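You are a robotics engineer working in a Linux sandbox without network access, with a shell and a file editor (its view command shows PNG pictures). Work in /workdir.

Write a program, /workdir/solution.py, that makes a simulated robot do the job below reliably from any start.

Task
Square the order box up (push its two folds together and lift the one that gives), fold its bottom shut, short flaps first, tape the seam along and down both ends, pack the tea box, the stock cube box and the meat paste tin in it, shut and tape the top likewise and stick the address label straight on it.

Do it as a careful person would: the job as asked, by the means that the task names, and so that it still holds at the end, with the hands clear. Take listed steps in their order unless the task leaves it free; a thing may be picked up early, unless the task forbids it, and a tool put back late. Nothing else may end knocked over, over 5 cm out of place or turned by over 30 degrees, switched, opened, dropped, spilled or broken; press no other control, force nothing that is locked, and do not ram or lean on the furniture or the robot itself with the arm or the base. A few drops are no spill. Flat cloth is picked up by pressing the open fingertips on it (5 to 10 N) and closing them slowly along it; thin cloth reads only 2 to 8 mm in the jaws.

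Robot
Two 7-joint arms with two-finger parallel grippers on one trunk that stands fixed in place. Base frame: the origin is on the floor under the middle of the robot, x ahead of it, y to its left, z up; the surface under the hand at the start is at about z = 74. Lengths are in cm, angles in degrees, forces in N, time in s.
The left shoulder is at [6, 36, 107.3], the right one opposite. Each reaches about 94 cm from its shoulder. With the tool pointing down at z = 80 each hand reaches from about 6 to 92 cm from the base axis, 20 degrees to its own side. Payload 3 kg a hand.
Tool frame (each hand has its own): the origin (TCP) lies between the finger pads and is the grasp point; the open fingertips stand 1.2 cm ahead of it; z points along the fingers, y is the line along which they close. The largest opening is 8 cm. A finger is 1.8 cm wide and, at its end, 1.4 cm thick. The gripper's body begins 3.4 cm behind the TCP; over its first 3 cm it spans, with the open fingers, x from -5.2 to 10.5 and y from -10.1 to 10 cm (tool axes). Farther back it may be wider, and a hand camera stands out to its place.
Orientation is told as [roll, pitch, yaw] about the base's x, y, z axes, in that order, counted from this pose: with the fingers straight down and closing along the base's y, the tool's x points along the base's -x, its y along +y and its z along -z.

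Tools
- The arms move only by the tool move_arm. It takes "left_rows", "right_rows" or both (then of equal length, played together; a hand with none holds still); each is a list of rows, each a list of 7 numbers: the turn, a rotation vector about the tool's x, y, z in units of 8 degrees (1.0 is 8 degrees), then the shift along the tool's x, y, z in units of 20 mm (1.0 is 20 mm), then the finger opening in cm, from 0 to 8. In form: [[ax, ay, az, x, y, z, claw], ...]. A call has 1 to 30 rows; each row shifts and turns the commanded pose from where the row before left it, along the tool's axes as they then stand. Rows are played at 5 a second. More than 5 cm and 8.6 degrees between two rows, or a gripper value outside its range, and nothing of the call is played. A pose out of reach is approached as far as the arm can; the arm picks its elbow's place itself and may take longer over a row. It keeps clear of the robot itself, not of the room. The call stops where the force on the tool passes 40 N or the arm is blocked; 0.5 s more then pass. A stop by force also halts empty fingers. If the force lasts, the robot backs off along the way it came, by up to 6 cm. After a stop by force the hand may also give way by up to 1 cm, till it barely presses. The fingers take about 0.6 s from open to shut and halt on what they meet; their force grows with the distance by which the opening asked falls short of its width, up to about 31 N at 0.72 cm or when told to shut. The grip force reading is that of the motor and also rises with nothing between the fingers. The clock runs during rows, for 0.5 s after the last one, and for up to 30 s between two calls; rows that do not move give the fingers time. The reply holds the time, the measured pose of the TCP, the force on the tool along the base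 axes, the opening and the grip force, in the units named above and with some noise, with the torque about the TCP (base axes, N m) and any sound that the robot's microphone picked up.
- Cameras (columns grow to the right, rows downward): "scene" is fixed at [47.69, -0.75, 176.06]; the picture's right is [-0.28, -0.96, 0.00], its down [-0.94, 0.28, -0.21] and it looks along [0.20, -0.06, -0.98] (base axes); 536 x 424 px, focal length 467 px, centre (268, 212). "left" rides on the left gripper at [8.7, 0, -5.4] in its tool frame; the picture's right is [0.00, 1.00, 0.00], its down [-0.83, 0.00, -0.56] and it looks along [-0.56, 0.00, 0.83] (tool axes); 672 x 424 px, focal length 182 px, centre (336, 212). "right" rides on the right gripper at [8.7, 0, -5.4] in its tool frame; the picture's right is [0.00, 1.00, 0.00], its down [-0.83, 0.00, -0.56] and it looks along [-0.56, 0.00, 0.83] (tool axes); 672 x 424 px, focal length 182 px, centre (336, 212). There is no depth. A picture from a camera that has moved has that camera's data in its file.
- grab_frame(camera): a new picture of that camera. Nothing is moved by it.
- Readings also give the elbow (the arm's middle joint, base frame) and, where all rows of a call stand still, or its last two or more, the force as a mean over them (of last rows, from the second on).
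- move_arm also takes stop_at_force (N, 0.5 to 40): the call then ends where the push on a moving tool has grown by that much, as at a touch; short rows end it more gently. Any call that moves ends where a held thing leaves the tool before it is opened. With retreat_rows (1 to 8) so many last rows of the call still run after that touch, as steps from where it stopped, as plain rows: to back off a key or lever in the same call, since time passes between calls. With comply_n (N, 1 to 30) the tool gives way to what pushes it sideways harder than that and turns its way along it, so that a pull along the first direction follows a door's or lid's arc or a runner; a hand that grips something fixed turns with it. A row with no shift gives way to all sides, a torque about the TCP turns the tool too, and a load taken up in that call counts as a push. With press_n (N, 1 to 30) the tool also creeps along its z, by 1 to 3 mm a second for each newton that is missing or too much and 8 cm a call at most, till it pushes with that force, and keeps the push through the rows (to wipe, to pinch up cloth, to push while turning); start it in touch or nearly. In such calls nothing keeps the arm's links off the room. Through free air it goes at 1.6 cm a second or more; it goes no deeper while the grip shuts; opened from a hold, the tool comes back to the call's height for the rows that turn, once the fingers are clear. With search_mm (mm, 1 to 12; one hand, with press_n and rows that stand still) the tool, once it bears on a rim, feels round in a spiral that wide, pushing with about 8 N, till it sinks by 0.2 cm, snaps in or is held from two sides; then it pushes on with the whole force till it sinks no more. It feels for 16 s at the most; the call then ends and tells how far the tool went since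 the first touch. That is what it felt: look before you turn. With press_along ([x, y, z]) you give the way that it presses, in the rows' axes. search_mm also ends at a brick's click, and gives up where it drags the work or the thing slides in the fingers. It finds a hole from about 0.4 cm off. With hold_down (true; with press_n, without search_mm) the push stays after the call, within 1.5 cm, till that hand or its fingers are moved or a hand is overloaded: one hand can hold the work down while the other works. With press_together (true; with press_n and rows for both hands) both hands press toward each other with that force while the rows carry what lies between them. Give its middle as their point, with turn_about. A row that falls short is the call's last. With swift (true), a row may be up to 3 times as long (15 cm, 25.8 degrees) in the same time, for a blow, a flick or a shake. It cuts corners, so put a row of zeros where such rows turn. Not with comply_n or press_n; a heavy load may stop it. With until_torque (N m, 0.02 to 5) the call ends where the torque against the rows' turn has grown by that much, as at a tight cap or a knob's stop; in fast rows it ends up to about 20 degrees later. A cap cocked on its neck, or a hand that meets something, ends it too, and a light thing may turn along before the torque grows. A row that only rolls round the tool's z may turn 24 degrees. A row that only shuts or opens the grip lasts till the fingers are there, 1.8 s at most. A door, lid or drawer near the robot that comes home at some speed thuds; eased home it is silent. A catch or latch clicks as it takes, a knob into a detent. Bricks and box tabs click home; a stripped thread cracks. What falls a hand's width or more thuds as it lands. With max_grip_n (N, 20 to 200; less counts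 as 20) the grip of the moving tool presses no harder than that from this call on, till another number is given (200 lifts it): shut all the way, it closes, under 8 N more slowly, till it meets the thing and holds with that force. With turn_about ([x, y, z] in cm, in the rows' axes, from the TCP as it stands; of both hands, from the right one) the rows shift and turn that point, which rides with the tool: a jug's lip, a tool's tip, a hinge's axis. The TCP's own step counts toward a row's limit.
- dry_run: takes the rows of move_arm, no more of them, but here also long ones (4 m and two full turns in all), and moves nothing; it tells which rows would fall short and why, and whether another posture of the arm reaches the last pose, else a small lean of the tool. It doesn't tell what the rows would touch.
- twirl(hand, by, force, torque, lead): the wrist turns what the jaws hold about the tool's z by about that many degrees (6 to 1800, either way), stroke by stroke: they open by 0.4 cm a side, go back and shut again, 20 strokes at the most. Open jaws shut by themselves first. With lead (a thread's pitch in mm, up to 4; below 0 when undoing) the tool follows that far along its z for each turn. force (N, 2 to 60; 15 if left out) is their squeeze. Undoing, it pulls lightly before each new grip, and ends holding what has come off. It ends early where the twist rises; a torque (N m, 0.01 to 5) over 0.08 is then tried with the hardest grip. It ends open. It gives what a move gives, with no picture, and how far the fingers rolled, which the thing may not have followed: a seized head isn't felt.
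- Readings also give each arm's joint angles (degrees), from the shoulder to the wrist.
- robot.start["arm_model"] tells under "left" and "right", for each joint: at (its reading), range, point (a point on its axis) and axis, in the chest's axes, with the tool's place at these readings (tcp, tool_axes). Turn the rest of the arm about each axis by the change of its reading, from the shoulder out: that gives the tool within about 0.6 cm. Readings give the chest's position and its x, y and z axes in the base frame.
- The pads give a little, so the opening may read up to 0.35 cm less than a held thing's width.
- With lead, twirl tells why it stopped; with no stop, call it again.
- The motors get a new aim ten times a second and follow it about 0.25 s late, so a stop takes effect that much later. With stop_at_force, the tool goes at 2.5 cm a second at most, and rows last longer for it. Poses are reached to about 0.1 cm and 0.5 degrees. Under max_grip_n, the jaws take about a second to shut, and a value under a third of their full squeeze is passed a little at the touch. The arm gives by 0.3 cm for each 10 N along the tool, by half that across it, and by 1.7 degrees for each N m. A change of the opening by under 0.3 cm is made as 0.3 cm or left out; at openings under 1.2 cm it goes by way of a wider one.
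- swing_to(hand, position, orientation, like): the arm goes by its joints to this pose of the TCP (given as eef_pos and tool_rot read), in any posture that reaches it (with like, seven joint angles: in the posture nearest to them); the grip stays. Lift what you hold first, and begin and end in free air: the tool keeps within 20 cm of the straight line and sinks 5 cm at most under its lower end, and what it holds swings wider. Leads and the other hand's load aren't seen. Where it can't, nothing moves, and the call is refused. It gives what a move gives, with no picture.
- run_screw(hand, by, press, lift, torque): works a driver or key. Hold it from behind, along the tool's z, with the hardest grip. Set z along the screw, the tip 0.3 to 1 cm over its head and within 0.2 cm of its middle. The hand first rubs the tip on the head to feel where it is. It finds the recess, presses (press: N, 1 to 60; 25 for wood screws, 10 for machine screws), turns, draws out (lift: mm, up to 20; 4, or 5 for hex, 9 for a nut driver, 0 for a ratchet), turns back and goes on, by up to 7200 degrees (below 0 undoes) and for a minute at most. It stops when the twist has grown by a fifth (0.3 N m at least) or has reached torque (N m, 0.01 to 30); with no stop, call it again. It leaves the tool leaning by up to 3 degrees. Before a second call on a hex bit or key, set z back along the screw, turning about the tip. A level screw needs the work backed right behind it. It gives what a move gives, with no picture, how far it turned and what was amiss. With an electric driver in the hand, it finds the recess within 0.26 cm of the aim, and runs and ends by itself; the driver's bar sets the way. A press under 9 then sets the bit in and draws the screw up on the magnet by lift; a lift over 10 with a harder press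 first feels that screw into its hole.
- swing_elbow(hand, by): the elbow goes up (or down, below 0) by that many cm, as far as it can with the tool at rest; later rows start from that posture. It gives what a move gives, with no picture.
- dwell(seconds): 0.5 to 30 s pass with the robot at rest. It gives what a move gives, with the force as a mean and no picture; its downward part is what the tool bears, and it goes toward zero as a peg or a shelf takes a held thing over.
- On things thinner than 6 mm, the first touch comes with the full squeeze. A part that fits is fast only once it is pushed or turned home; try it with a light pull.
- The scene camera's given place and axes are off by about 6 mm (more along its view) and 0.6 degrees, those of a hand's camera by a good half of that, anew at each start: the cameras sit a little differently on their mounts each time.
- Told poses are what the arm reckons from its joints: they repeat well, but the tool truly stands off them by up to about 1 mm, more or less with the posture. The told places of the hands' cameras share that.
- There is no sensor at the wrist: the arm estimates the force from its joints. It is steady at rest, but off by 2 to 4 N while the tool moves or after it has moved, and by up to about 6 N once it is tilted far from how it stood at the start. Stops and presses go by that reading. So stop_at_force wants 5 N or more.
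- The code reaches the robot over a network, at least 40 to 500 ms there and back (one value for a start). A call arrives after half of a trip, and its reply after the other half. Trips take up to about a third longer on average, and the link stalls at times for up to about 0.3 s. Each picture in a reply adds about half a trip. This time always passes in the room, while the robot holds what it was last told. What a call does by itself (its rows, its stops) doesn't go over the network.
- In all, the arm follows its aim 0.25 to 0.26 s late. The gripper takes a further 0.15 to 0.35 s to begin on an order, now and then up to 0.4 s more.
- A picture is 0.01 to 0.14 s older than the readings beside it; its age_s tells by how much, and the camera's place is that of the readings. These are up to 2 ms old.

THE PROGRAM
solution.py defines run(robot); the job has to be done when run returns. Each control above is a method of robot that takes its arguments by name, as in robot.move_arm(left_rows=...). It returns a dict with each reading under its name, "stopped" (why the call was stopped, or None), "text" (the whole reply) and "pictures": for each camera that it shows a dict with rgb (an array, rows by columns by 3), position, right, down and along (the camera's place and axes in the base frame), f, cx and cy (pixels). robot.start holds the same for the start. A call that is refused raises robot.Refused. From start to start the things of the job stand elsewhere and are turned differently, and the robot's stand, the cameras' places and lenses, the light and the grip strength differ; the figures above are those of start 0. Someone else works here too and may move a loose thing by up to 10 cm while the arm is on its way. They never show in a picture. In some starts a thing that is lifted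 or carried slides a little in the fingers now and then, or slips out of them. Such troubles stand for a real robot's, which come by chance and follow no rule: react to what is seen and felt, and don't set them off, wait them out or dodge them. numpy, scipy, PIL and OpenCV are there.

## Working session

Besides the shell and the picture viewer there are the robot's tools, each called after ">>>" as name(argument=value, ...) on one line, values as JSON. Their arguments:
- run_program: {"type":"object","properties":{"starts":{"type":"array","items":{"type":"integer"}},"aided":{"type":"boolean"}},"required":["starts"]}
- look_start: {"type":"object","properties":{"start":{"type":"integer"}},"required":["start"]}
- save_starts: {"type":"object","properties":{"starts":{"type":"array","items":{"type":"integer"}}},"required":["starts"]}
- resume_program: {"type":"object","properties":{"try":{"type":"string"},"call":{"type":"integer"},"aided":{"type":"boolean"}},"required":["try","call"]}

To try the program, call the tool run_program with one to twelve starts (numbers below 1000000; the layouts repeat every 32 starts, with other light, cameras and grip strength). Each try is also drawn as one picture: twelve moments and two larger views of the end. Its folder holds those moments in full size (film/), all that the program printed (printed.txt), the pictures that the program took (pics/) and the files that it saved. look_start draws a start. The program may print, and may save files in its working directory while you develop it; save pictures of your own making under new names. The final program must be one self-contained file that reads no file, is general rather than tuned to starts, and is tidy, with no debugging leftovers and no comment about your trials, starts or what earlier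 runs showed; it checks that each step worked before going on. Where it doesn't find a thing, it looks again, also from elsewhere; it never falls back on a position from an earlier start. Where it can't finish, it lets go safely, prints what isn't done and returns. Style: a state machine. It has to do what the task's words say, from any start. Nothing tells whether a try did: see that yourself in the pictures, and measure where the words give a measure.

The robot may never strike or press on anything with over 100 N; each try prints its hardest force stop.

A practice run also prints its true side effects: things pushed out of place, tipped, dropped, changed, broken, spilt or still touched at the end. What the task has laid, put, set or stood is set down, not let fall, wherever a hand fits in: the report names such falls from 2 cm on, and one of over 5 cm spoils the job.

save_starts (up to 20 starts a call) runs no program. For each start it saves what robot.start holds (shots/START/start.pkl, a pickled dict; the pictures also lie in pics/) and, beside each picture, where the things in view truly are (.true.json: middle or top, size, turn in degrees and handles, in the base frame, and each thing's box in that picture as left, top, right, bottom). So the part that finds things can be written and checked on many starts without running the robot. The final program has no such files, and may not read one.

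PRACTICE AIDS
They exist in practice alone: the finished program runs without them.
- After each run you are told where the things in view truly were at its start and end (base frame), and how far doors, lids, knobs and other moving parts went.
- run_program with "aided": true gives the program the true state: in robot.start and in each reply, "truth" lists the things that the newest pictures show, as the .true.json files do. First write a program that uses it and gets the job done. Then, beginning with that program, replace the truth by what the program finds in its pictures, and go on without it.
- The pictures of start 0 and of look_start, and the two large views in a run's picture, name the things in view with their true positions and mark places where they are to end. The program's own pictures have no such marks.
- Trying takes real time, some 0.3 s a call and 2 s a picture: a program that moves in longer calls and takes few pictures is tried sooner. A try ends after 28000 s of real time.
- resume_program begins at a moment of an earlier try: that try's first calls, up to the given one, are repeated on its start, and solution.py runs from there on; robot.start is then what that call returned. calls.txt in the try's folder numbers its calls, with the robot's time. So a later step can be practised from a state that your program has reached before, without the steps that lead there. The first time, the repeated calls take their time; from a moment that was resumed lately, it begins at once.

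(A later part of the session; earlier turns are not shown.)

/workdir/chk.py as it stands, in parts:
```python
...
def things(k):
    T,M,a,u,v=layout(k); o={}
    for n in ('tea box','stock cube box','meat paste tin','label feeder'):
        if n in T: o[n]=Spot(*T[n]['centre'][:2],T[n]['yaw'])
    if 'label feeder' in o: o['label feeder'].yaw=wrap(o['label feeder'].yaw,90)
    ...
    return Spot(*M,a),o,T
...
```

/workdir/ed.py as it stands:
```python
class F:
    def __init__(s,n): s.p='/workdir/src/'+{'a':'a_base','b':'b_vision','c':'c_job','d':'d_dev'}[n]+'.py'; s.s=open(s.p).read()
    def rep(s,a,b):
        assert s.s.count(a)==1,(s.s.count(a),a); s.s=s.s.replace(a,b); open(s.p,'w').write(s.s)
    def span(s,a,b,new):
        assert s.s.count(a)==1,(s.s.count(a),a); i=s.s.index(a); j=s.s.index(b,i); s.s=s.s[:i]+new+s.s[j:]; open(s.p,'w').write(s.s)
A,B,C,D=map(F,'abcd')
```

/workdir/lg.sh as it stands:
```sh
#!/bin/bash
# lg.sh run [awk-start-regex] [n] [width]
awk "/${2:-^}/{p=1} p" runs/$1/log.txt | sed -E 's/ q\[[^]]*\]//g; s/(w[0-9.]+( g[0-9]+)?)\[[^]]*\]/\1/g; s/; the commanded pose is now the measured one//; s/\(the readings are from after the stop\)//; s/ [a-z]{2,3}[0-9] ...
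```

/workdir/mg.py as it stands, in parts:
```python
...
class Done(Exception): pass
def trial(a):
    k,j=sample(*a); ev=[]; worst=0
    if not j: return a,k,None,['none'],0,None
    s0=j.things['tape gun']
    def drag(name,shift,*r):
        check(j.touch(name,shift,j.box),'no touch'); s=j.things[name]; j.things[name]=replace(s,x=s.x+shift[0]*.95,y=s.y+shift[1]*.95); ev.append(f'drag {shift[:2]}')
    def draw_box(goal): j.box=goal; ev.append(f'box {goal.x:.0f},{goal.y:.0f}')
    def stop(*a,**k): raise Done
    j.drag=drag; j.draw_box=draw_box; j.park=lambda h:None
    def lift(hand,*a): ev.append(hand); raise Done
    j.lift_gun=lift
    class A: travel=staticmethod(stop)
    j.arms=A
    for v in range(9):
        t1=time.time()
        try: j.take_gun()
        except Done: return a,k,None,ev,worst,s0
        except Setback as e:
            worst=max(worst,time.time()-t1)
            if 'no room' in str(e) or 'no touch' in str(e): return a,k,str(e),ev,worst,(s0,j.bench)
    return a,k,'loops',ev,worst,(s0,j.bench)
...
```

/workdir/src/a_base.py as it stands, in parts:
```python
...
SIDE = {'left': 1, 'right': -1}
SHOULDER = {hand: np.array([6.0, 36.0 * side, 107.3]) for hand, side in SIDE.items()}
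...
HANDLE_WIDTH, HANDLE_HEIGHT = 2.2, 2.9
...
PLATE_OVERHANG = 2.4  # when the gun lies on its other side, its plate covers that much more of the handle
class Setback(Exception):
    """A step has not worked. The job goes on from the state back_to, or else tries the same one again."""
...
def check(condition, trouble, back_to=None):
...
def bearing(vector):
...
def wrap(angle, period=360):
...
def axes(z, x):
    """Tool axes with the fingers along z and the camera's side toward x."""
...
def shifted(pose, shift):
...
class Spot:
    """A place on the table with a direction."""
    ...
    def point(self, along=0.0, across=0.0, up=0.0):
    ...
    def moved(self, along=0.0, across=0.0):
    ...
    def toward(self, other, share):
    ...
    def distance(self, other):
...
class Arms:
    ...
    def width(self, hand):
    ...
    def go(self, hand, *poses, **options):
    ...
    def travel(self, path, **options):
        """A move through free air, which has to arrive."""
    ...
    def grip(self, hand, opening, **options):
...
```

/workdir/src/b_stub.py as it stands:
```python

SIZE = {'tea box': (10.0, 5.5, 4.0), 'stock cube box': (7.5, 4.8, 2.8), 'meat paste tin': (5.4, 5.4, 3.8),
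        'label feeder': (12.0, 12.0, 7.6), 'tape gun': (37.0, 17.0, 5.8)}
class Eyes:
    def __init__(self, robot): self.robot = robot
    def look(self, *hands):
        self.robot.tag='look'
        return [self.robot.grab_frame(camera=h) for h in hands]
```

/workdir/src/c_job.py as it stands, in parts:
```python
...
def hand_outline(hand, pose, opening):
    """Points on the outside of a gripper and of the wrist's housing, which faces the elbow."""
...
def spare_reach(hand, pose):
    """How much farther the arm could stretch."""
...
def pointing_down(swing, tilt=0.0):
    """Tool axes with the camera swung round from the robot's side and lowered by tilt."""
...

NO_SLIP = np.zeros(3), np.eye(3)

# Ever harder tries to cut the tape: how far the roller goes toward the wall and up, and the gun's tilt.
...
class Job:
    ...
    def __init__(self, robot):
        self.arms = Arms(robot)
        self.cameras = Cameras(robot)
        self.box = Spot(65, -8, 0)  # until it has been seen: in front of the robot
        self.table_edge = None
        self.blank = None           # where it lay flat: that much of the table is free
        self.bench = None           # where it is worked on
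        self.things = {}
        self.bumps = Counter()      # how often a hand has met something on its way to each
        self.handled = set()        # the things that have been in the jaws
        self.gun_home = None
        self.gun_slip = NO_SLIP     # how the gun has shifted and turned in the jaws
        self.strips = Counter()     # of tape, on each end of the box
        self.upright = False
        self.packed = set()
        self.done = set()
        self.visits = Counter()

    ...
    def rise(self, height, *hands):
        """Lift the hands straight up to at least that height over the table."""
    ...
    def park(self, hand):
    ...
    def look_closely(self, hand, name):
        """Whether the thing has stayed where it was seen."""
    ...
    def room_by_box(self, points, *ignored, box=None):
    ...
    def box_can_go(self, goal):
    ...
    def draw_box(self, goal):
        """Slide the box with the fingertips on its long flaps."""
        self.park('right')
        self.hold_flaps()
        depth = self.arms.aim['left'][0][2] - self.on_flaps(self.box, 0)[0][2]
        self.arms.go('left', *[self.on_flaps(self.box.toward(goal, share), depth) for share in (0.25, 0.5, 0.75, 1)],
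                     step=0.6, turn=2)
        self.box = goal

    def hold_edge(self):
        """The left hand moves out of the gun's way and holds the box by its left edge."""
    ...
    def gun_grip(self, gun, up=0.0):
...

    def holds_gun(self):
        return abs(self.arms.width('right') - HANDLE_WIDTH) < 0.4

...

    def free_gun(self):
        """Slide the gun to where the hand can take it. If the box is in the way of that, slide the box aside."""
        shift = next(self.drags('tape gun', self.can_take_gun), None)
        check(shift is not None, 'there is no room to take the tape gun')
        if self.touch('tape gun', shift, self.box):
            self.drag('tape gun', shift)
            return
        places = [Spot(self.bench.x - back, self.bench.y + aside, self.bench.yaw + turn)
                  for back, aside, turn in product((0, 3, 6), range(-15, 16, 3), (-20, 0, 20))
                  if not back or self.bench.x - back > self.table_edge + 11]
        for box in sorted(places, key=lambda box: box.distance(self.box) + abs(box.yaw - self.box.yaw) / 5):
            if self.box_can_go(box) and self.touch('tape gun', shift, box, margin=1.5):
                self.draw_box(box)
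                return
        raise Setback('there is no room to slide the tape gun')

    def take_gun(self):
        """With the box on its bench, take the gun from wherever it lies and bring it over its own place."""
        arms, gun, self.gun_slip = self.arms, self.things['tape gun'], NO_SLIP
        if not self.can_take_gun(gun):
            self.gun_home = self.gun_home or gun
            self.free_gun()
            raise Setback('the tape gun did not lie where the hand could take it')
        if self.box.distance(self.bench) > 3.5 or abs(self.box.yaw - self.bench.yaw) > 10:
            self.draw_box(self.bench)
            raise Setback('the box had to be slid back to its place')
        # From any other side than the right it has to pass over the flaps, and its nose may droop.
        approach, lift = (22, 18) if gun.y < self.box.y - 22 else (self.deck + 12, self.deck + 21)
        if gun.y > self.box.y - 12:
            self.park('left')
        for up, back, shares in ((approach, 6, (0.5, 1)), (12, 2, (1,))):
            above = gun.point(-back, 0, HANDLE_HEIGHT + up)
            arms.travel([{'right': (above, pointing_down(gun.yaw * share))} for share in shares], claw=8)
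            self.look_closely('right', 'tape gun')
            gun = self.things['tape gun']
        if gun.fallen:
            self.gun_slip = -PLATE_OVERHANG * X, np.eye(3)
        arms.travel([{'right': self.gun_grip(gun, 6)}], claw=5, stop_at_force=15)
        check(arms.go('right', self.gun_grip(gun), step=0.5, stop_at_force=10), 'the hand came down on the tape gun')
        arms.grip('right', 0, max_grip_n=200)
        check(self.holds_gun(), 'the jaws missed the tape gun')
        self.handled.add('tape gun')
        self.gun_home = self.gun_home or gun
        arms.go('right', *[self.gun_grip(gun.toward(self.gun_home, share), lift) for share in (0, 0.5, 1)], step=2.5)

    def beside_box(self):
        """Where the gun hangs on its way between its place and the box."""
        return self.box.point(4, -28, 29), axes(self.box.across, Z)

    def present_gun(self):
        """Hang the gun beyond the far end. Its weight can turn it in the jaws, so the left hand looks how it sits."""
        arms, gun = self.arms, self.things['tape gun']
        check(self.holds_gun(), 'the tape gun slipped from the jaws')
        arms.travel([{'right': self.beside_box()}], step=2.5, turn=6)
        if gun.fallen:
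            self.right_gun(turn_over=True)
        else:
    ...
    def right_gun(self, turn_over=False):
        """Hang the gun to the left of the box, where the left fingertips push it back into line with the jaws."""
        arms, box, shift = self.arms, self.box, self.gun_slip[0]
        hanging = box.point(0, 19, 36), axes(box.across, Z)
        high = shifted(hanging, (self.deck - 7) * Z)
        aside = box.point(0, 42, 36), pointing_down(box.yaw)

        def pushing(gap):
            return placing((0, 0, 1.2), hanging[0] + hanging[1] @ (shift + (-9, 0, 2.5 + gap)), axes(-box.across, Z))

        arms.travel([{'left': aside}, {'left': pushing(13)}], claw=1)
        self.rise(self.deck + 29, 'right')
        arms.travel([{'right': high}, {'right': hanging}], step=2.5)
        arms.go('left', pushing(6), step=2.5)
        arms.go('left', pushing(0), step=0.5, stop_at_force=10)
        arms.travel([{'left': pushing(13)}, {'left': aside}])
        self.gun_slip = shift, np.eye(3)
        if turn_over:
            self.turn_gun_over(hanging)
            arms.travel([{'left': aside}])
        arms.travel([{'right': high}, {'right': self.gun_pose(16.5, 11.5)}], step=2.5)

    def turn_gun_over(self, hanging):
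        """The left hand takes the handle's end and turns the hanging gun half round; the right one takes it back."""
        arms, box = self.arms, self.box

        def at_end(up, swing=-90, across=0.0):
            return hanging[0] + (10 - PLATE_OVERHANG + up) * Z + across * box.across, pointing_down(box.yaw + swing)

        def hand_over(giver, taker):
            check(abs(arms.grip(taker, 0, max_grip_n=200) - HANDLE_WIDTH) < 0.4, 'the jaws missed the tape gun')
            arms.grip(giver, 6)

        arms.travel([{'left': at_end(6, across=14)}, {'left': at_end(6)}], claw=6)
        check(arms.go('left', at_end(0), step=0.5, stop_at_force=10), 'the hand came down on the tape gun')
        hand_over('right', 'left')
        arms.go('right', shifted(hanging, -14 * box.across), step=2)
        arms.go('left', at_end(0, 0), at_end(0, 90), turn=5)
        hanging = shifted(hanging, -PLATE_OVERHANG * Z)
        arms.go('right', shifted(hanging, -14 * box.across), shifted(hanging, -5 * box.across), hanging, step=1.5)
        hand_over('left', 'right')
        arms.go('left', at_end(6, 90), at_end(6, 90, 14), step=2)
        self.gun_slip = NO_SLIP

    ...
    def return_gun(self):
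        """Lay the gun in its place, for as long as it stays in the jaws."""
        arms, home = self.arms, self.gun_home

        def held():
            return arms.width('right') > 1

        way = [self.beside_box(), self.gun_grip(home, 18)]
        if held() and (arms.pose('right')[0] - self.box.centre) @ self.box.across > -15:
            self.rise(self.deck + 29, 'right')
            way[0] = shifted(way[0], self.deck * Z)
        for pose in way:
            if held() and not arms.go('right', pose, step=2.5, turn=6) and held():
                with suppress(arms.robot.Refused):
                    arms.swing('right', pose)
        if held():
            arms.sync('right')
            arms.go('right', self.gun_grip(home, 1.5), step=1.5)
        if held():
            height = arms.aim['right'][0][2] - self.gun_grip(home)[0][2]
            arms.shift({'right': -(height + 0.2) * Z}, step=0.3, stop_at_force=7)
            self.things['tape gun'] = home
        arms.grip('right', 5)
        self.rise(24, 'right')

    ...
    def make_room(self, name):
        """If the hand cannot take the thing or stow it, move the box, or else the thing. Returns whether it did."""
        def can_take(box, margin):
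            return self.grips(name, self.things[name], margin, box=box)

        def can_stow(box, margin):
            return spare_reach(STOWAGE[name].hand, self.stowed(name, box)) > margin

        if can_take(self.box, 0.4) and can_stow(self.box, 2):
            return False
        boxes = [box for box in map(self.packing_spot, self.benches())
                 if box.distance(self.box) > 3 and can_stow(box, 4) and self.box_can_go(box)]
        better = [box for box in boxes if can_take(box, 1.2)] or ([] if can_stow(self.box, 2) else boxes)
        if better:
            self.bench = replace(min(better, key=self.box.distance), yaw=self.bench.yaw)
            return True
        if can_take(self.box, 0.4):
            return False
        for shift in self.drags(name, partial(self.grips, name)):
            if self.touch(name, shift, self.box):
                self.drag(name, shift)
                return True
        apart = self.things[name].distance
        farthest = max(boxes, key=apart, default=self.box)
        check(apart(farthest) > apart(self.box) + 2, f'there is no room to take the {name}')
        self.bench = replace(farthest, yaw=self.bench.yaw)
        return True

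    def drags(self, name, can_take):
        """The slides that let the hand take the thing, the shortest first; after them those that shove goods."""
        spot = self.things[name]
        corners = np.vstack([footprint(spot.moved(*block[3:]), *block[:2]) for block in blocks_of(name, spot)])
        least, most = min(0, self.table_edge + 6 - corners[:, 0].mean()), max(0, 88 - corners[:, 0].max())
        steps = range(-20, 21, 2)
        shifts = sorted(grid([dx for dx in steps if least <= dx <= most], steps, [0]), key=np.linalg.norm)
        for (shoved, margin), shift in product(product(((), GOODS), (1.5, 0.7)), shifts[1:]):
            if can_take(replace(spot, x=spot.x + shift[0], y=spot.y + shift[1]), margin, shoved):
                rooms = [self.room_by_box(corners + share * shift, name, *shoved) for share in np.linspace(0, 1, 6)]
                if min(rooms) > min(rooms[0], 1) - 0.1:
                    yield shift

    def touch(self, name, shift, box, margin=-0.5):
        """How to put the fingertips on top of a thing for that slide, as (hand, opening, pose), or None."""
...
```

View /workdir/v/a.png

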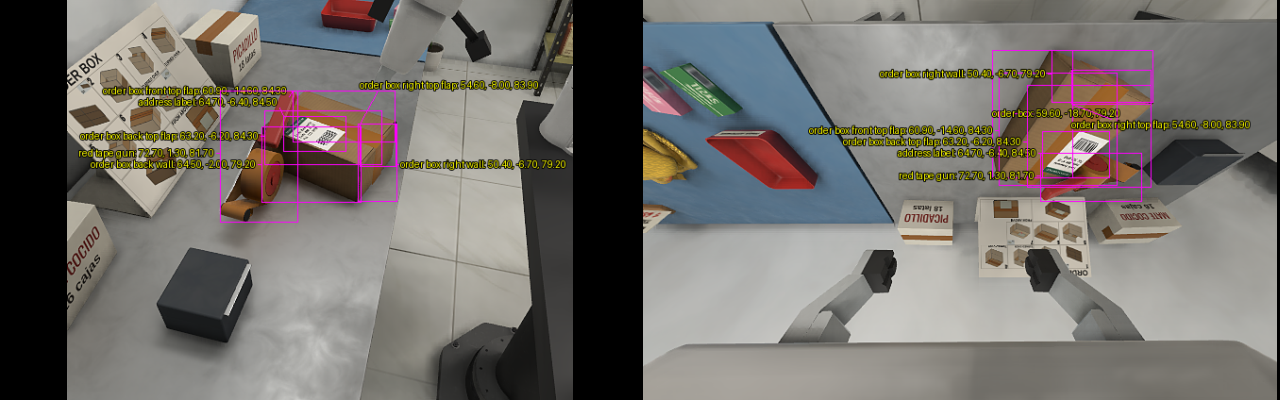

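```bash
cd /workdir; cat > t.py <<'E'
from ed import *
C.span("""    def holds_gun(self):""","""    def free_gun(self):""",'''    def holds_gun(self, hand='right'):
        return abs(self.arms.width(hand) - HANDLE_WIDTH) < 0.4

    def gun_hand(self, gun, margin=-0.5, ignored=()):
        """The hand that can take the gun from there, if possible the right one; or None."""
        pose = gun.point(-PLATE_OVERHANG * gun.fallen, 0, HANDLE_HEIGHT), pointing_down(gun.yaw)
        for hand in ('right', 'left') if gun.y > self.bench.y else ('right',):
            if (spare_reach(hand, pose) > 1.5 + margin
                    and self.room_by_box(hand_outline(hand, pose, 5), 'tape gun', *ignored, box=self.bench) > margin):
                return hand
        return None

''')
C.rep("""        \"\"\"Slide the gun to where the hand can take it. If the box is in the way of that, slide the box aside.\"\"\"
        shift = next(self.drags('tape gun', self.can_take_gun), None)""","""        \"\"\"Slide the gun to where a hand can take it. If the box is in the way of that, slide the box aside.\"\"\"
        shift = next(self.drags('tape gun', self.gun_hand), None)""")
C.span("""    def take_gun(self):""","""    def beside_box(self):""",'''    def take_gun(self):
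        """With the box on its bench, take the gun from wherever it lies and bring it over its own place."""
        gun = self.things['tape gun']
        hand = self.gun_hand(gun)
        if hand != 'right':
            self.gun_home = self.gun_home or gun
        if not hand:
            self.free_gun()
            raise Setback('the tape gun did not lie where a hand could take it')
        if self.box.distance(self.bench) > 3.5 or abs(self.box.yaw - self.bench.yaw) > 10:
            self.draw_box(self.bench)
            raise Setback('the box had to be slid back to its place')
        if hand == 'left':
            self.pass_gun()
            raise Setback('the tape gun had to be passed from the left hand to the right')
        # From any other side than the right it has to pass over the flaps, and its nose may droop.
        approach, lift = (22, 18) if gun.y < self.box.y - 22 else (self.deck + 12, self.deck + 21)
        if gun.y > self.box.y - 12:
            self.park('left')
        gun = self.grasp_gun('right', approach)
        self.gun_home = self.gun_home or gun
        self.arms.go('right', *[self.gun_grip(gun.toward(self.gun_home, share), lift) for share in (0, 0.5, 1)],
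                     step=2.5)

    def grasp_gun(self, hand, approach):
        """Come down on its handle from that height, looking on the way. Returns where it lies."""
        arms, gun = self.arms, self.things['tape gun']
        easy = bearing(gun.centre - SHOULDER[hand]) - 45 * SIDE[hand]
        gun = self.things['tape gun'] = replace(gun, yaw=easy + wrap(gun.yaw - easy))
        for up, back, shares in ((approach, 6, (0.5, 1)), (12, 2, (1,))):
            above = gun.point(-back, 0, HANDLE_HEIGHT + up)
            arms.travel([{hand: (above, pointing_down(gun.yaw * share))} for share in shares], claw=8)
            self.look_closely(hand, 'tape gun')
            gun = self.things['tape gun']
        self.gun_slip = BEHIND_PLATE if gun.fallen else NO_SLIP
        arms.travel([{hand: self.gun_grip(gun, 6)}], claw=5, stop_at_force=15)
        check(arms.go(hand, self.gun_grip(gun), step=0.5, stop_at_force=10), 'the hand came down on the tape gun')
        self.close_on_gun(hand)
        self.handled.add('tape gun')
        return gun

    def close_on_gun(self, hand):
        self.arms.grip(hand, 0, max_grip_n=200)
        check(self.holds_gun(hand), 'the jaws missed the tape gun')

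    def pass_gun(self):
        """The left hand hangs the gun beside the box. The right one takes it from the other side and lays it down."""
        arms, box, hanging = self.arms, self.box, self.left_of_box()
        self.park('right')
        gun = self.grasp_gun('left', self.deck + 12)
        way = [self.gun_grip(gun.toward(box.moved(0, 19), share), self.deck + 21) for share in (0, 0.5, 1)]
        facing = hanging[0] + PLATE_OVERHANG * (Z if gun.fallen else -Z), axes(-box.across, Z)
        waiting = shifted(hanging, -14 * box.across)
        try:
            arms.travel([{'left': pose} for pose in (*way, facing)], step=2.5, turn=6)
            arms.travel([{'right': shifted(self.beside_box(), 10 * Z)}, {'right': waiting}], claw=6)
            arms.go('right', hanging, step=1.5)
            self.close_on_gun('right')
        except Setback:
            if self.holds_gun('left'):
                arms.grip('right', 6)
                self.park('right')
                arms.go('left', *way[::-1], step=2.5, turn=6)
                arms.go('left', self.gun_grip(gun), step=0.5, stop_at_force=7)
            raise
        arms.grip('left', 6)
        arms.go('left', shifted(facing, 14 * box.across), step=2)
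        self.gun_slip = NO_SLIP if gun.fallen else BEHIND_PLATE
        self.return_gun()

    def left_of_box(self):
        """Where the gun hangs for the left hand to work on it."""
        return self.box.point(0, 19, 36), axes(self.box.across, Z)

''')
C.rep("""        arms, box, shift = self.arms, self.box, self.gun_slip[0]
        hanging = box.point(0, 19, 36), axes(box.across, Z)
""","""        arms, box, shift, hanging = self.arms, self.box, self.gun_slip[0], self.left_of_box()
""")
C.rep("""            self.turn_gun_over(hanging)
""","""            self.turn_gun_over()
""")
C.rep("""    def turn_gun_over(self, hanging):""","""    def turn_gun_over(self):""")
C.rep("""takes it back.\"\"\"
        arms, box = self.arms, self.box
""","""takes it back.\"\"\"
        arms, box, hanging = self.arms, self.box, self.left_of_box()
""")
C.rep("""        def hand_over(giver, taker):
            check(abs(arms.grip(taker, 0, max_grip_n=200) - HANDLE_WIDTH) < 0.4, 'the jaws missed the tape gun')
            arms.grip(giver, 6)

""","")
C.rep("""        hand_over('right', 'left')
""","""        self.close_on_gun('left')
        arms.grip('right', 6)
""")
C.rep("""        hand_over('left', 'right')
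""","""        self.close_on_gun('right')
        arms.grip('left', 6)
""")
C.rep("""NO_SLIP = np.zeros(3), np.eye(3)
""","""# How the tape gun sits in the jaws, as a shift and a turn: when taken from its upper side, and from the other.
NO_SLIP = np.zeros(3), np.eye(3)
BEHIND_PLATE = -PLATE_OVERHANG * X, np.eye(3)
""")
E
python t.py; sed -i 's/j.lift_gun=lift/j.grasp_gun=lift/' mg.py; python mg.py 96 12 far left
```

```text
far: 15/96 stuck; drags 51 box 12 left 1 none 0 worst 6s
    1 to slide the tape gun [] gun 93,-12,74,0 box 62,-5
    2 to take the tape gun [] gun 80,-1,69,0 box 62,-6
    9 to take the tape gun [] gun 84,3,88,0 box 62,-3
    15 to slide the tape gun [] gun 90,-17,-55,0 box 62,-8
    26 to take the tape gun [] gun 85,-5,109,1 box 62,-8
    27 to take the tape gun [] gun 86,-2,-93,1 box 62,-8
    29 to slide the tape gun [] gun 79,-21,50,0 box 62,-10
    44 to take the tape gun [] gun 82,-7,-79,0 box 63,-13
    47 to take the tape gun [] gun 82,-7,-59,1 box 62,-8
    50 to take the tape gun [] gun 83,-2,56,0 box 62,-8
    61 to slide the tape gun [] gun 81,-19,52,1 box 62,-10
    67 to take the tape gun [] gun 87,-11,-109,1 box 62,-9
left: 12/96 stuck; drags 36 box 1 left 65 none 0 worst 2s
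    8 to take the tape gun [] gun 79,4,168,1 box 62,-8
    23 to take the tape gun [] gun 72,-4,6,0 box 65,-18
    26 to take the tape gun [] gun 85,-5,102,0 box 62,-8
    27 to take the tape gun [] gun 77,5,-38,0 box 62,-8
    37 to take the tape gun [] gun 74,13,161,0 box 62,-8
    43 to take the tape gun [] gun 71,6,-29,0 box 62,-8
    55 to take the tape gun [] gun 71,1,4,1 box 65,-18
    61 to take the tape gun [] gun 65,11,-28,1 box 62,-10
    69 to take the tape gun [] gun 74,6,143,1 box 62,-8
    76 to take the tape gun [] gun 70,4,24,0 box 63,-13
    87 to take the tape gun [] gun 75,-3,-39,0 box 65,-18
    93 to take the tape gun [] gun 86,6,58,0 box 62,-9
```

```bash
cd /workdir; cat > t.py <<'E'
from ed import *
C.span("""    def gun_hand(self, gun""","""        # From any other side than the right""",'''    def gun_hand(self, box, gun, margin=-0.5, ignored=()):
        """The hand that can take the gun with the box standing there, if possible the right one; or None."""
        pose = gun.point(-PLATE_OVERHANG * gun.fallen, 0, HANDLE_HEIGHT), pointing_down(gun.yaw)
        for hand in ('right', 'left') if gun.y > box.y else ('right',):
            if (spare_reach(hand, pose) > 1.5 + margin
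                    and self.room_by_box(hand_outline(hand, pose, 5), 'tape gun', *ignored, box=box) > margin):
                return hand
        return None

    def free_gun(self):
        """Slide the gun to where a hand can take it. If the box is in the way, slide that aside first."""
        def slides(box, margin):
            return (shift for shift in self.drags('tape gun', partial(self.gun_hand, box), box)
                    if self.touch('tape gun', shift, box, margin))

        shift = next(slides(self.box, -0.5), None)
        if shift is not None:
            self.drag('tape gun', shift)
            return
        places = [Spot(self.bench.x - back, self.bench.y + aside, self.bench.yaw + turn)
                  for back, aside, turn in product((0, 3, 6), range(-15, 16, 5), (-20, 0, 20))
                  if not back or self.bench.x - back > self.table_edge + 11]
        for box in sorted(places, key=lambda box: box.distance(self.box) + abs(box.yaw - self.box.yaw) / 5):
            if self.box_can_go(box) and (self.gun_hand(box, self.things['tape gun'], 1.5)
                                         or next(slides(box, 1.5), None) is not None):
                self.draw_box(box)
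                return
        raise Setback('there is no room to take the tape gun')

    def take_gun(self):
        """Bring the gun over its own place in the right hand, from wherever it lies, and the box to its bench."""
        gun = self.things['tape gun']
        astray = self.box.distance(self.bench) > 3.5 or abs(self.box.yaw - self.bench.yaw) > 10
        if astray and self.gun_hand(self.bench, gun) and self.box_can_go(self.bench):
            self.draw_box(self.bench)
            raise Setback('the box had to be slid back to its place')
        hand = self.gun_hand(self.box, gun)
        if hand != 'right':
            self.gun_home = self.gun_home or gun
            (self.pass_gun if hand else self.free_gun)()
            raise Setback('the tape gun did not lie where the right hand could take it')
''')
C.rep("""                     step=2.5)

    def grasp_gun""","""                     step=2.5)
        if astray:
            self.return_gun()
            raise Setback('the tape gun had to be taken out of the way of the box')

    def grasp_gun""")
C.rep("""    def drags(self, name, can_take):""","""    def drags(self, name, can_take, box):""")
C.rep("""                rooms = [self.room_by_box(corners + share * shift, name, *shoved) for share in np.linspace(0, 1, 6)]
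""","""                rooms = [self.room_by_box(corners + share * shift, name, *shoved, box=box)
                         for share in np.linspace(0, 1, 6)]
""")
C.rep("""self.drags(name, partial(self.grips, name)):""","""self.drags(name, partial(self.grips, name), self.box):""")
C.rep("""        way = [self.beside_box(), self.gun_grip(home, 18)]
        if held() and (arms.pose('right')[0] - self.box.centre) @ self.box.across > -15:
            self.rise(self.deck + 29, 'right')
            way[0] = shifted(way[0], self.deck * Z)
""","""        position, way = arms.pose('right')[0], [self.beside_box(), self.gun_grip(home, 18)]
        if np.linalg.norm((position - home.centre)[:2]) < 5:
            del way[0]
        elif held() and (position - self.box.centre) @ self.box.across > -15:
            self.rise(self.deck + 29, 'right')
            way[0] = shifted(way[0], self.deck * Z)
""")
E
python t.py; time python mg.py 96 12 far left beside
```

```text
Still running in the background as job /tmp/bash_jobs.1000/d959cd091345 (pid 14387).
```

```bash
kill -- -$(cat /tmp/bash_jobs.1000/d959cd091345/pid); cat /tmp/bash_jobs.1000/d959cd091345/stdout; cd /workdir; cat > t.py <<'E'
from ed import *
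C.rep("""            return (shift for shift in self.drags('tape gun', partial(self.gun_hand, box), box)
""","""            return (shift for shift in islice(self.drags('tape gun', partial(self.gun_hand, box), box), 4)
""")
C.rep("""product((0, 3, 6), range(-15, 16, 5), (-20, 0, 20))
                  if not back or""","""product((0, 5), (-15, -8, 0, 8, 15), (-20, 0, 20))
                  if not back or""")
E
python t.py; time timeout 550 python mg.py 96 12 far left
```

```text
far: 7/96 stuck; drags 53 box 19 left 2 none 0 worst 267s
    1 to take the tape gun [] gun 93,-12,74,0 box 62,-5
    2 to take the tape gun [] gun 80,-1,69,0 box 62,-6
    9 to take the tape gun [] gun 84,3,88,0 box 62,-3
    44 to take the tape gun [] gun 82,-7,-79,0 box 63,-13
    47 to take the tape gun [] gun 82,-7,-59,1 box 62,-8
    50 to take the tape gun [] gun 83,-2,56,0 box 62,-8
    79 to take the tape gun [] gun 82,-8,63,1 box 62,-8
left: 1/96 stuck; drags 43 box 11 left 72 none 0 worst 18s
    93 to take the tape gun [] gun 86,6,58,0 box 62,-9
beside: 0/96 stuck; drags 9 box 0 left 0 none 0 worst 1s
far: 9/96 stuck; drags 51 box 17 left 3 none 0 worst 12s
    1 to take the tape gun [] gun 93,-12,74,0 box 62,-5
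    2 to take the tape gun [] gun 80,-1,69,0 box 62,-6
    18 to take the tape gun [] gun 77,-12,-99,0 box 62,-8
    29 to take the tape gun [] gun 79,-21,50,0 box 62,-10
    44 to take the tape gun [] gun 82,-7,-79,0 box 63,-13
    47 to take the tape gun [] gun 82,-7,-59,1 box 62,-8
    50 to take the tape gun [] gun 83,-2,56,0 box 62,-8
    68 to take the tape gun [] gun 84,-18,87,0 box 62,-10
    79 to take the tape gun [] gun 82,-8,63,1 box 62,-8
left: 1/96 stuck; drags 42 box 11 left 71 none 0 worst 8s
    93 to take the tape gun [] gun 86,6,58,0 box 62,-9bash: kill: (-14387) - No such process

real	1m46.737s
user	3m27.114s
sys	0m0.201s
```

```bash
cd /workdir; cat > t.py <<'E'
from ed import *
C.rep("""            self.gun_home = None
            return onward
""","""            self.gun_home = None
            if self.box.distance(self.bench) > 6 and self.box_can_go(self.bench):
                self.draw_box(self.bench)
            return onward
""")
C.rep("""                     step=0.6, turn=2)
        self.box = goal
""","""                     step=0.6, turn=2)
        self.box = goal
        self.rise(self.deck + 15, 'left')
""")
E
python t.py; python mk.py --go --see -j --stop turn_upright
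```

```text
(no output)
```

>>> run_program(starts=[224], aided=true)

```text
start 224: the program ran to its end; ended at 392 s after 182 calls; force stops 0; side effects: none; picture: runs/117_start224/film.png
truly, at the start (base frame, cm): order box middle [66.7, -2.2, 74.2], turned -97.0 degrees; tea box middle [49.4, 14.6, 76.0], turned -91.0 degrees; order box inside top [62.3, -1.6, 82.8], turned -97.0 degrees; stock cube box middle [72.5, -39.1, 75.4], turned 44.0 degrees; meat paste tin middle [61.5, -39.4, 75.9], turned 167.0 degrees; address label middle [55.6, 28.2, 81.5], turned -74.0 degrees; label feeder middle [58.1, 28.9, 77.7], turned -74.0 degrees; order box left bottom flap middle [58.2, 2.5, 74.9], turned to 0.0 degrees (shut 90.0, open 0.0); order box back wall middle [64.5, -19.0, 75.2], turned to 178.0 degrees (shut 90.0, open 0.0); order box front bottom flap middle [57.4, -1.0, 74.2], turned to 0.0 degrees (shut 90.0, open 0.0); order box back bottom flap middle [55.2, -17.8, 75.2], turned to 0.0 degrees (shut 90.0, open 0.0); red tape gun middle [70.7, -56.0, 76.9], turned 13.0 degrees; order box back top flap middle [73.8, -20.2, 75.2], turned to 0.0 degrees (shut 90.0, open 0.0); order box left wall middle [67.1, 1.3, 74.9], turned to 2.0 degrees (shut 90.0, open 0.0); order box left top flap middle [76.0, 0.2, 74.9], turned to 0.0 degrees (shut 90.0, open 0.0)
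truly, at the end (base frame, cm): order box middle [60.3, -17.9, 87.6], turned -11.0 degrees; tea box middle [49.4, 14.6, 76.0], turned -91.0 degrees; order box inside top [62.0, -9.4, 92.1], turned -11.0 degrees; stock cube box middle [72.5, -39.1, 75.4], turned 44.0 degrees; meat paste tin middle [61.5, -39.4, 75.9], turned 167.0 degrees; address label middle [55.6, 28.2, 81.5], turned -74.0 degrees; order box front bottom flap middle [61.1, -13.6, 92.7], turned to 90.2 degrees (shut 90.0, open 0.0); order box left bottom flap middle [54.6, -8.0, 92.2], turned to 91.5 degrees (shut 90.0, open 0.0); order box back bottom flap middle [63.5, -5.2, 92.7], turned to 90.4 degrees (shut 90.0, open 0.0); order box left wall middle [50.4, -7.0, 87.6], turned to 87.7 degrees (shut 90.0, open 0.0); order box back wall middle [64.4, -1.0, 87.6], turned to 92.3 degrees (shut 90.0, open 0.0); order box front top flap middle [60.3, -17.8, 78.3], turned to 0.8 degrees (shut 90.0, open 0.0); order box left top flap middle [50.4, -7.0, 78.7], turned to 0.0 degrees (shut 90.0, open 0.0); label feeder middle [58.1, 28.9, 77.7], turned -74.0 degrees; order box back top flap middle [64.3, -1.0, 78.3], turned to 0.5 degrees (shut 90.0, open 0.0); order box right wall middle [74.3, -11.8, 87.6], turned to 87.7 degrees (shut 90.0, open 0.0)
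truly, parts that move: order box left bottom flap turns from 90 (shut) to 0 (open) degrees: 0 at the start, 0 to 155.9 on the way, 91.5 at the end; order box back wall turns from 90 (shut) to 0 (open) degrees: 178 at the start, 48 to 178 on the way, 92.3 at the end; order box front bottom flap turns from 90 (shut) to 0 (open) degrees: 0 at the start, -1.1 to 90.4 on the way, 90.2 at the end; order box back bottom flap turns from 90 (shut) to 0 (open) degrees: 0 at the start, -1.3 to 90.5 on the way, 90.4 at the end; order box back top flap turns from 90 (shut) to 0 (open) degrees: 0 at the start, -0.5 to 0.6 on the way, 0.5 at the end; order box left wall turns from 90 (shut) to 0 (open) degrees: 2 at the start, 2 to 132 on the way, 87.7 at the end; order box left top flap turns from 90 (shut) to 0 (open) degrees: 0 at the start, 0 to 0 on the way, 0 at the end; order box right wall turns from 90 (shut) to 0 (open) degrees: 2 at the start, 2 to 132 on the way, 87.7 at the end
```

```bash
cd /workdir; ./lg.sh 117_start224 "^== tape" 44 150
```

```text
== tape call 99 t202
100 t206 l[48.9,12.8,38.9] F[-1,-1,-1] w7.99 r[49.0,-31.2,38.9] F[0,0,0] w7.99  
   THING p36 tape gun [67.9,-58.3,12.6] [0.99,0.98] err[0.0,0.1,-0.4] ([70.7, -56.0, 76.9], 13.0, 0)
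103 t208 l[49.0,12.7,39.0] F[-2,-1,-1] w7.99 r[49.0,-31.2,39.0] F[0,-1,-1] w7.99  
   things tea[0.98,1.0]err[-0.1,0.1,-1.0] stock[0.41,0.9]err[-0.0,0.3,0.1] meat[1.0,1.0]err[0.2,-0.3,0.0] tape[0.99,0.98]err[-0.0,0.1,-0.2] label[0.86
   BOX p38 long flaps ajar -> long flaps ajar[62.4,-9.2,-12.9] [0.81,0.74][0.55,0.46][0.74,0.44] err[0.1,0.1,-1.1] ([60.1, -17.7, 87.6], -12.0, 90)
106 t214 r[61.9,-59.8,25.0] F[-1,0,-1] w7.99  
   THING p40 tape gun [68.0,-58.1,12.7] [1.0] err[0.1,0.3,-0.3] ([70.7, -56.0, 76.9], 13.0, 0)
108 t217 r[66.0,-58.5,14.8] F[1,0,0] w7.99  
   THING p41 tape gun [67.8,-58.1,12.7] [0.96] err[-0.1,0.3,-0.3] ([70.7, -56.0, 76.9], 13.0, 0)
110 t221 r[67.9,-58.1,9.0] F[0,0,1] w5.00  
111 t224 r[67.9,-58.2,2.9] F[0,-1,0] w5.00  
112 t226 r[67.9,-58.2,3.0] F[-1,0,1] w2.18 g22  
113 t228 r[67.8,-58.2,21.0] F[1,-1,-4] w2.18 g22  
114 t234 r[60.2,-37.5,28.9] F[-2,-2,-7] w2.18 g22  
115 t237 r[78.3,-28.2,34.1] F[-2,0,-7] w2.18 g22  
116 t239 r[81.8,-13.7,34.1] F[0,0,-6] w2.18 g22  
117 t241 l[57.4,-3.9,48.0] F[-3,2,-1] w7.99  
   SLIP p42 ('[-0.2,0.0,0.3]', np.float64(19.7)) [0.79] true [-0.1,0.0,0.2] 19.2
119 t248 l[70.4,25.8,26.7] F[-2,2,0] w0.93  
120 t249 r[81.8,-13.7,47.9] F[-1,0,-6] w2.18 g22  
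121 t254 r[66.5,9.3,36.1] F[0,-1,-4] w2.18 g22  
122 t255 l[68.9,19.0,26.6] F[0,2,-1] w0.93  
123 t258 l[67.6,13.2,26.7] F[0,8,-2] w0.93  
124 t263 l[71.8,31.7,35.9] F[-1,0,-2] w0.93  
125 t267 r[81.6,-14.0,47.9] F[0,0,-7] w2.18 g22  
126 t269 r[81.6,-14.0,34.3] F[-2,0,-6] w2.18 g22  
127 t272 l[57.5,-4.1,47.9] F[-4,3,-2] w0.93  
   SLIP p43 ('[-0.4,0.0,0.1]', np.float64(-0.3)) [0.78] true [-0.2,0.0,0.0] -0.8
129 t275 l[54.2,-7.4,30.3] F[-1,1,0] w7.96  
130 t278 l[54.3,-7.4,20.6] F[-2,-1,11] w7.84  
131 t279 l[54.4,-7.4,20.3] F[-2,0,12] w7.81  
132 t280 l[54.3,-7.4,20.2] F[-2,1,14] w7.81  
133 t281 l[54.3,-7.5,20.2] F[-1,0,18] w7.81  
134 t282 l[54.3,-7.5,20.2] F[-1,0,20] w7.81  
135 t283 l[54.3,-7.5,20.2] F[-2,0,22] w7.81  
136 t285 r[78.0,-13.0,30.7] F[-2,-1,-5] w2.18 g22 L[-2,0,22]  
137 t291 r[75.7,-12.6,33.1] F[3,-1,-7] w2.59 g22 L[-2,0,22]  heard: rip
138 t295 r[75.6,-12.5,36.8] F[0,0,-5] w2.26 g21 L[-2,0,22]  heard: rip, rip
139 t299 r[73.5,-12.0,39.1] F[-3,0,-7] w2.18 g22 L[-1,0,22]  
140 t300 r[73.4,-12.0,38.9] F[-2,-1,-5] w2.18 g22 L[-2,0,22]  
141 t301 r[73.4,-12.0,38.6] F[-1,-1,-4] w2.18 g22 L[-2,0,22]  
142 t302 r[73.4,-12.0,38.5] F[0,-1,-4] w2.18 g22 L[-1,0,22]  heard: rip
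143 t303 r[73.4,-11.9,38.5] F[0,-1,1] w2.18 g22 L[-1,0,21]  
```

```bash
cd /workdir; ls; wc -l src/*.py; cat mk.py
```

```text
c_job_old.py
cal.py
cal2.py
chk.py
chk2.py
col.py
crop.py
data.py
drops.py
e.py
e0.py
e_square.py
ed.py
edges.json
ev.py
ev1.py
ev2.py
ev3.py
ev4.py
ev5.py
eve.py
evt.py
far.py
fin.py
goods.py
ib2.py
inbox.py
inhand.py
k1.py
k2.py
k3.py
k4.py
k5.py
k6.py
k7.py
k8.py
kin.py
lay.py
lg.sh
lib0.py
lib1.py
mc.py
mg.py
mk.py
mont.py
nw.py
nw2.py
pics
pl.sh
pos.py
qq.py
rect.py
rf.py
runs
rv.py
shots
solution.py
src
st1.py
start0
t.py
t1.py
t2.py
tab.py
tab2.py
tgun.py
v
ver.py
ver2.py
vis.py
wall.py
zoom.py
   277 src/a_base.py
     8 src/b_stub.py
   408 src/b_vision.py
  1228 src/c_job.py
   170 src/d_dev.py
  2091 total
import sys,argparse,base64,glob,os
p=argparse.ArgumentParser(); p.add_argument('-r',nargs=2); p.add_argument('--stop',default=''); p.add_argument('--final',action='store_true'); p.add_argument('--see',action='store_true'); p.add_argument('--go',action='store_true'); p.add_argument('-j',action='store_true'); p.add_argument('-e')
a=p.parse_args(); S='/workdir/src/'
vis='b_vision.py' if os.path.exists(S+'b_vision.py') else 'b_stub.py'
s=''.join(open(S+f).read() for f in ('a_base.py',vis,'c_job.py'))
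if not a.final:
    R=''
    if a.r:
        d="/workdir/runs/"+a.r[0]; R=base64.b64encode(open(f'{d}/state_{a.r[1]}.pkl','rb').read()).decode(); print(d,a.r[1])
    s+=f"\nRESUME={R!r}; STOP={a.stop.split(',')!r}; TRUE={not a.see}; HALT={not a.go}; JOINTS={a.j}\n"+open(S+'d_dev.py').read()
    if a.e: s+=open(a.e).read()
open('/workdir/solution.py','w').write(s); compile(s,'solution.py','exec')
```

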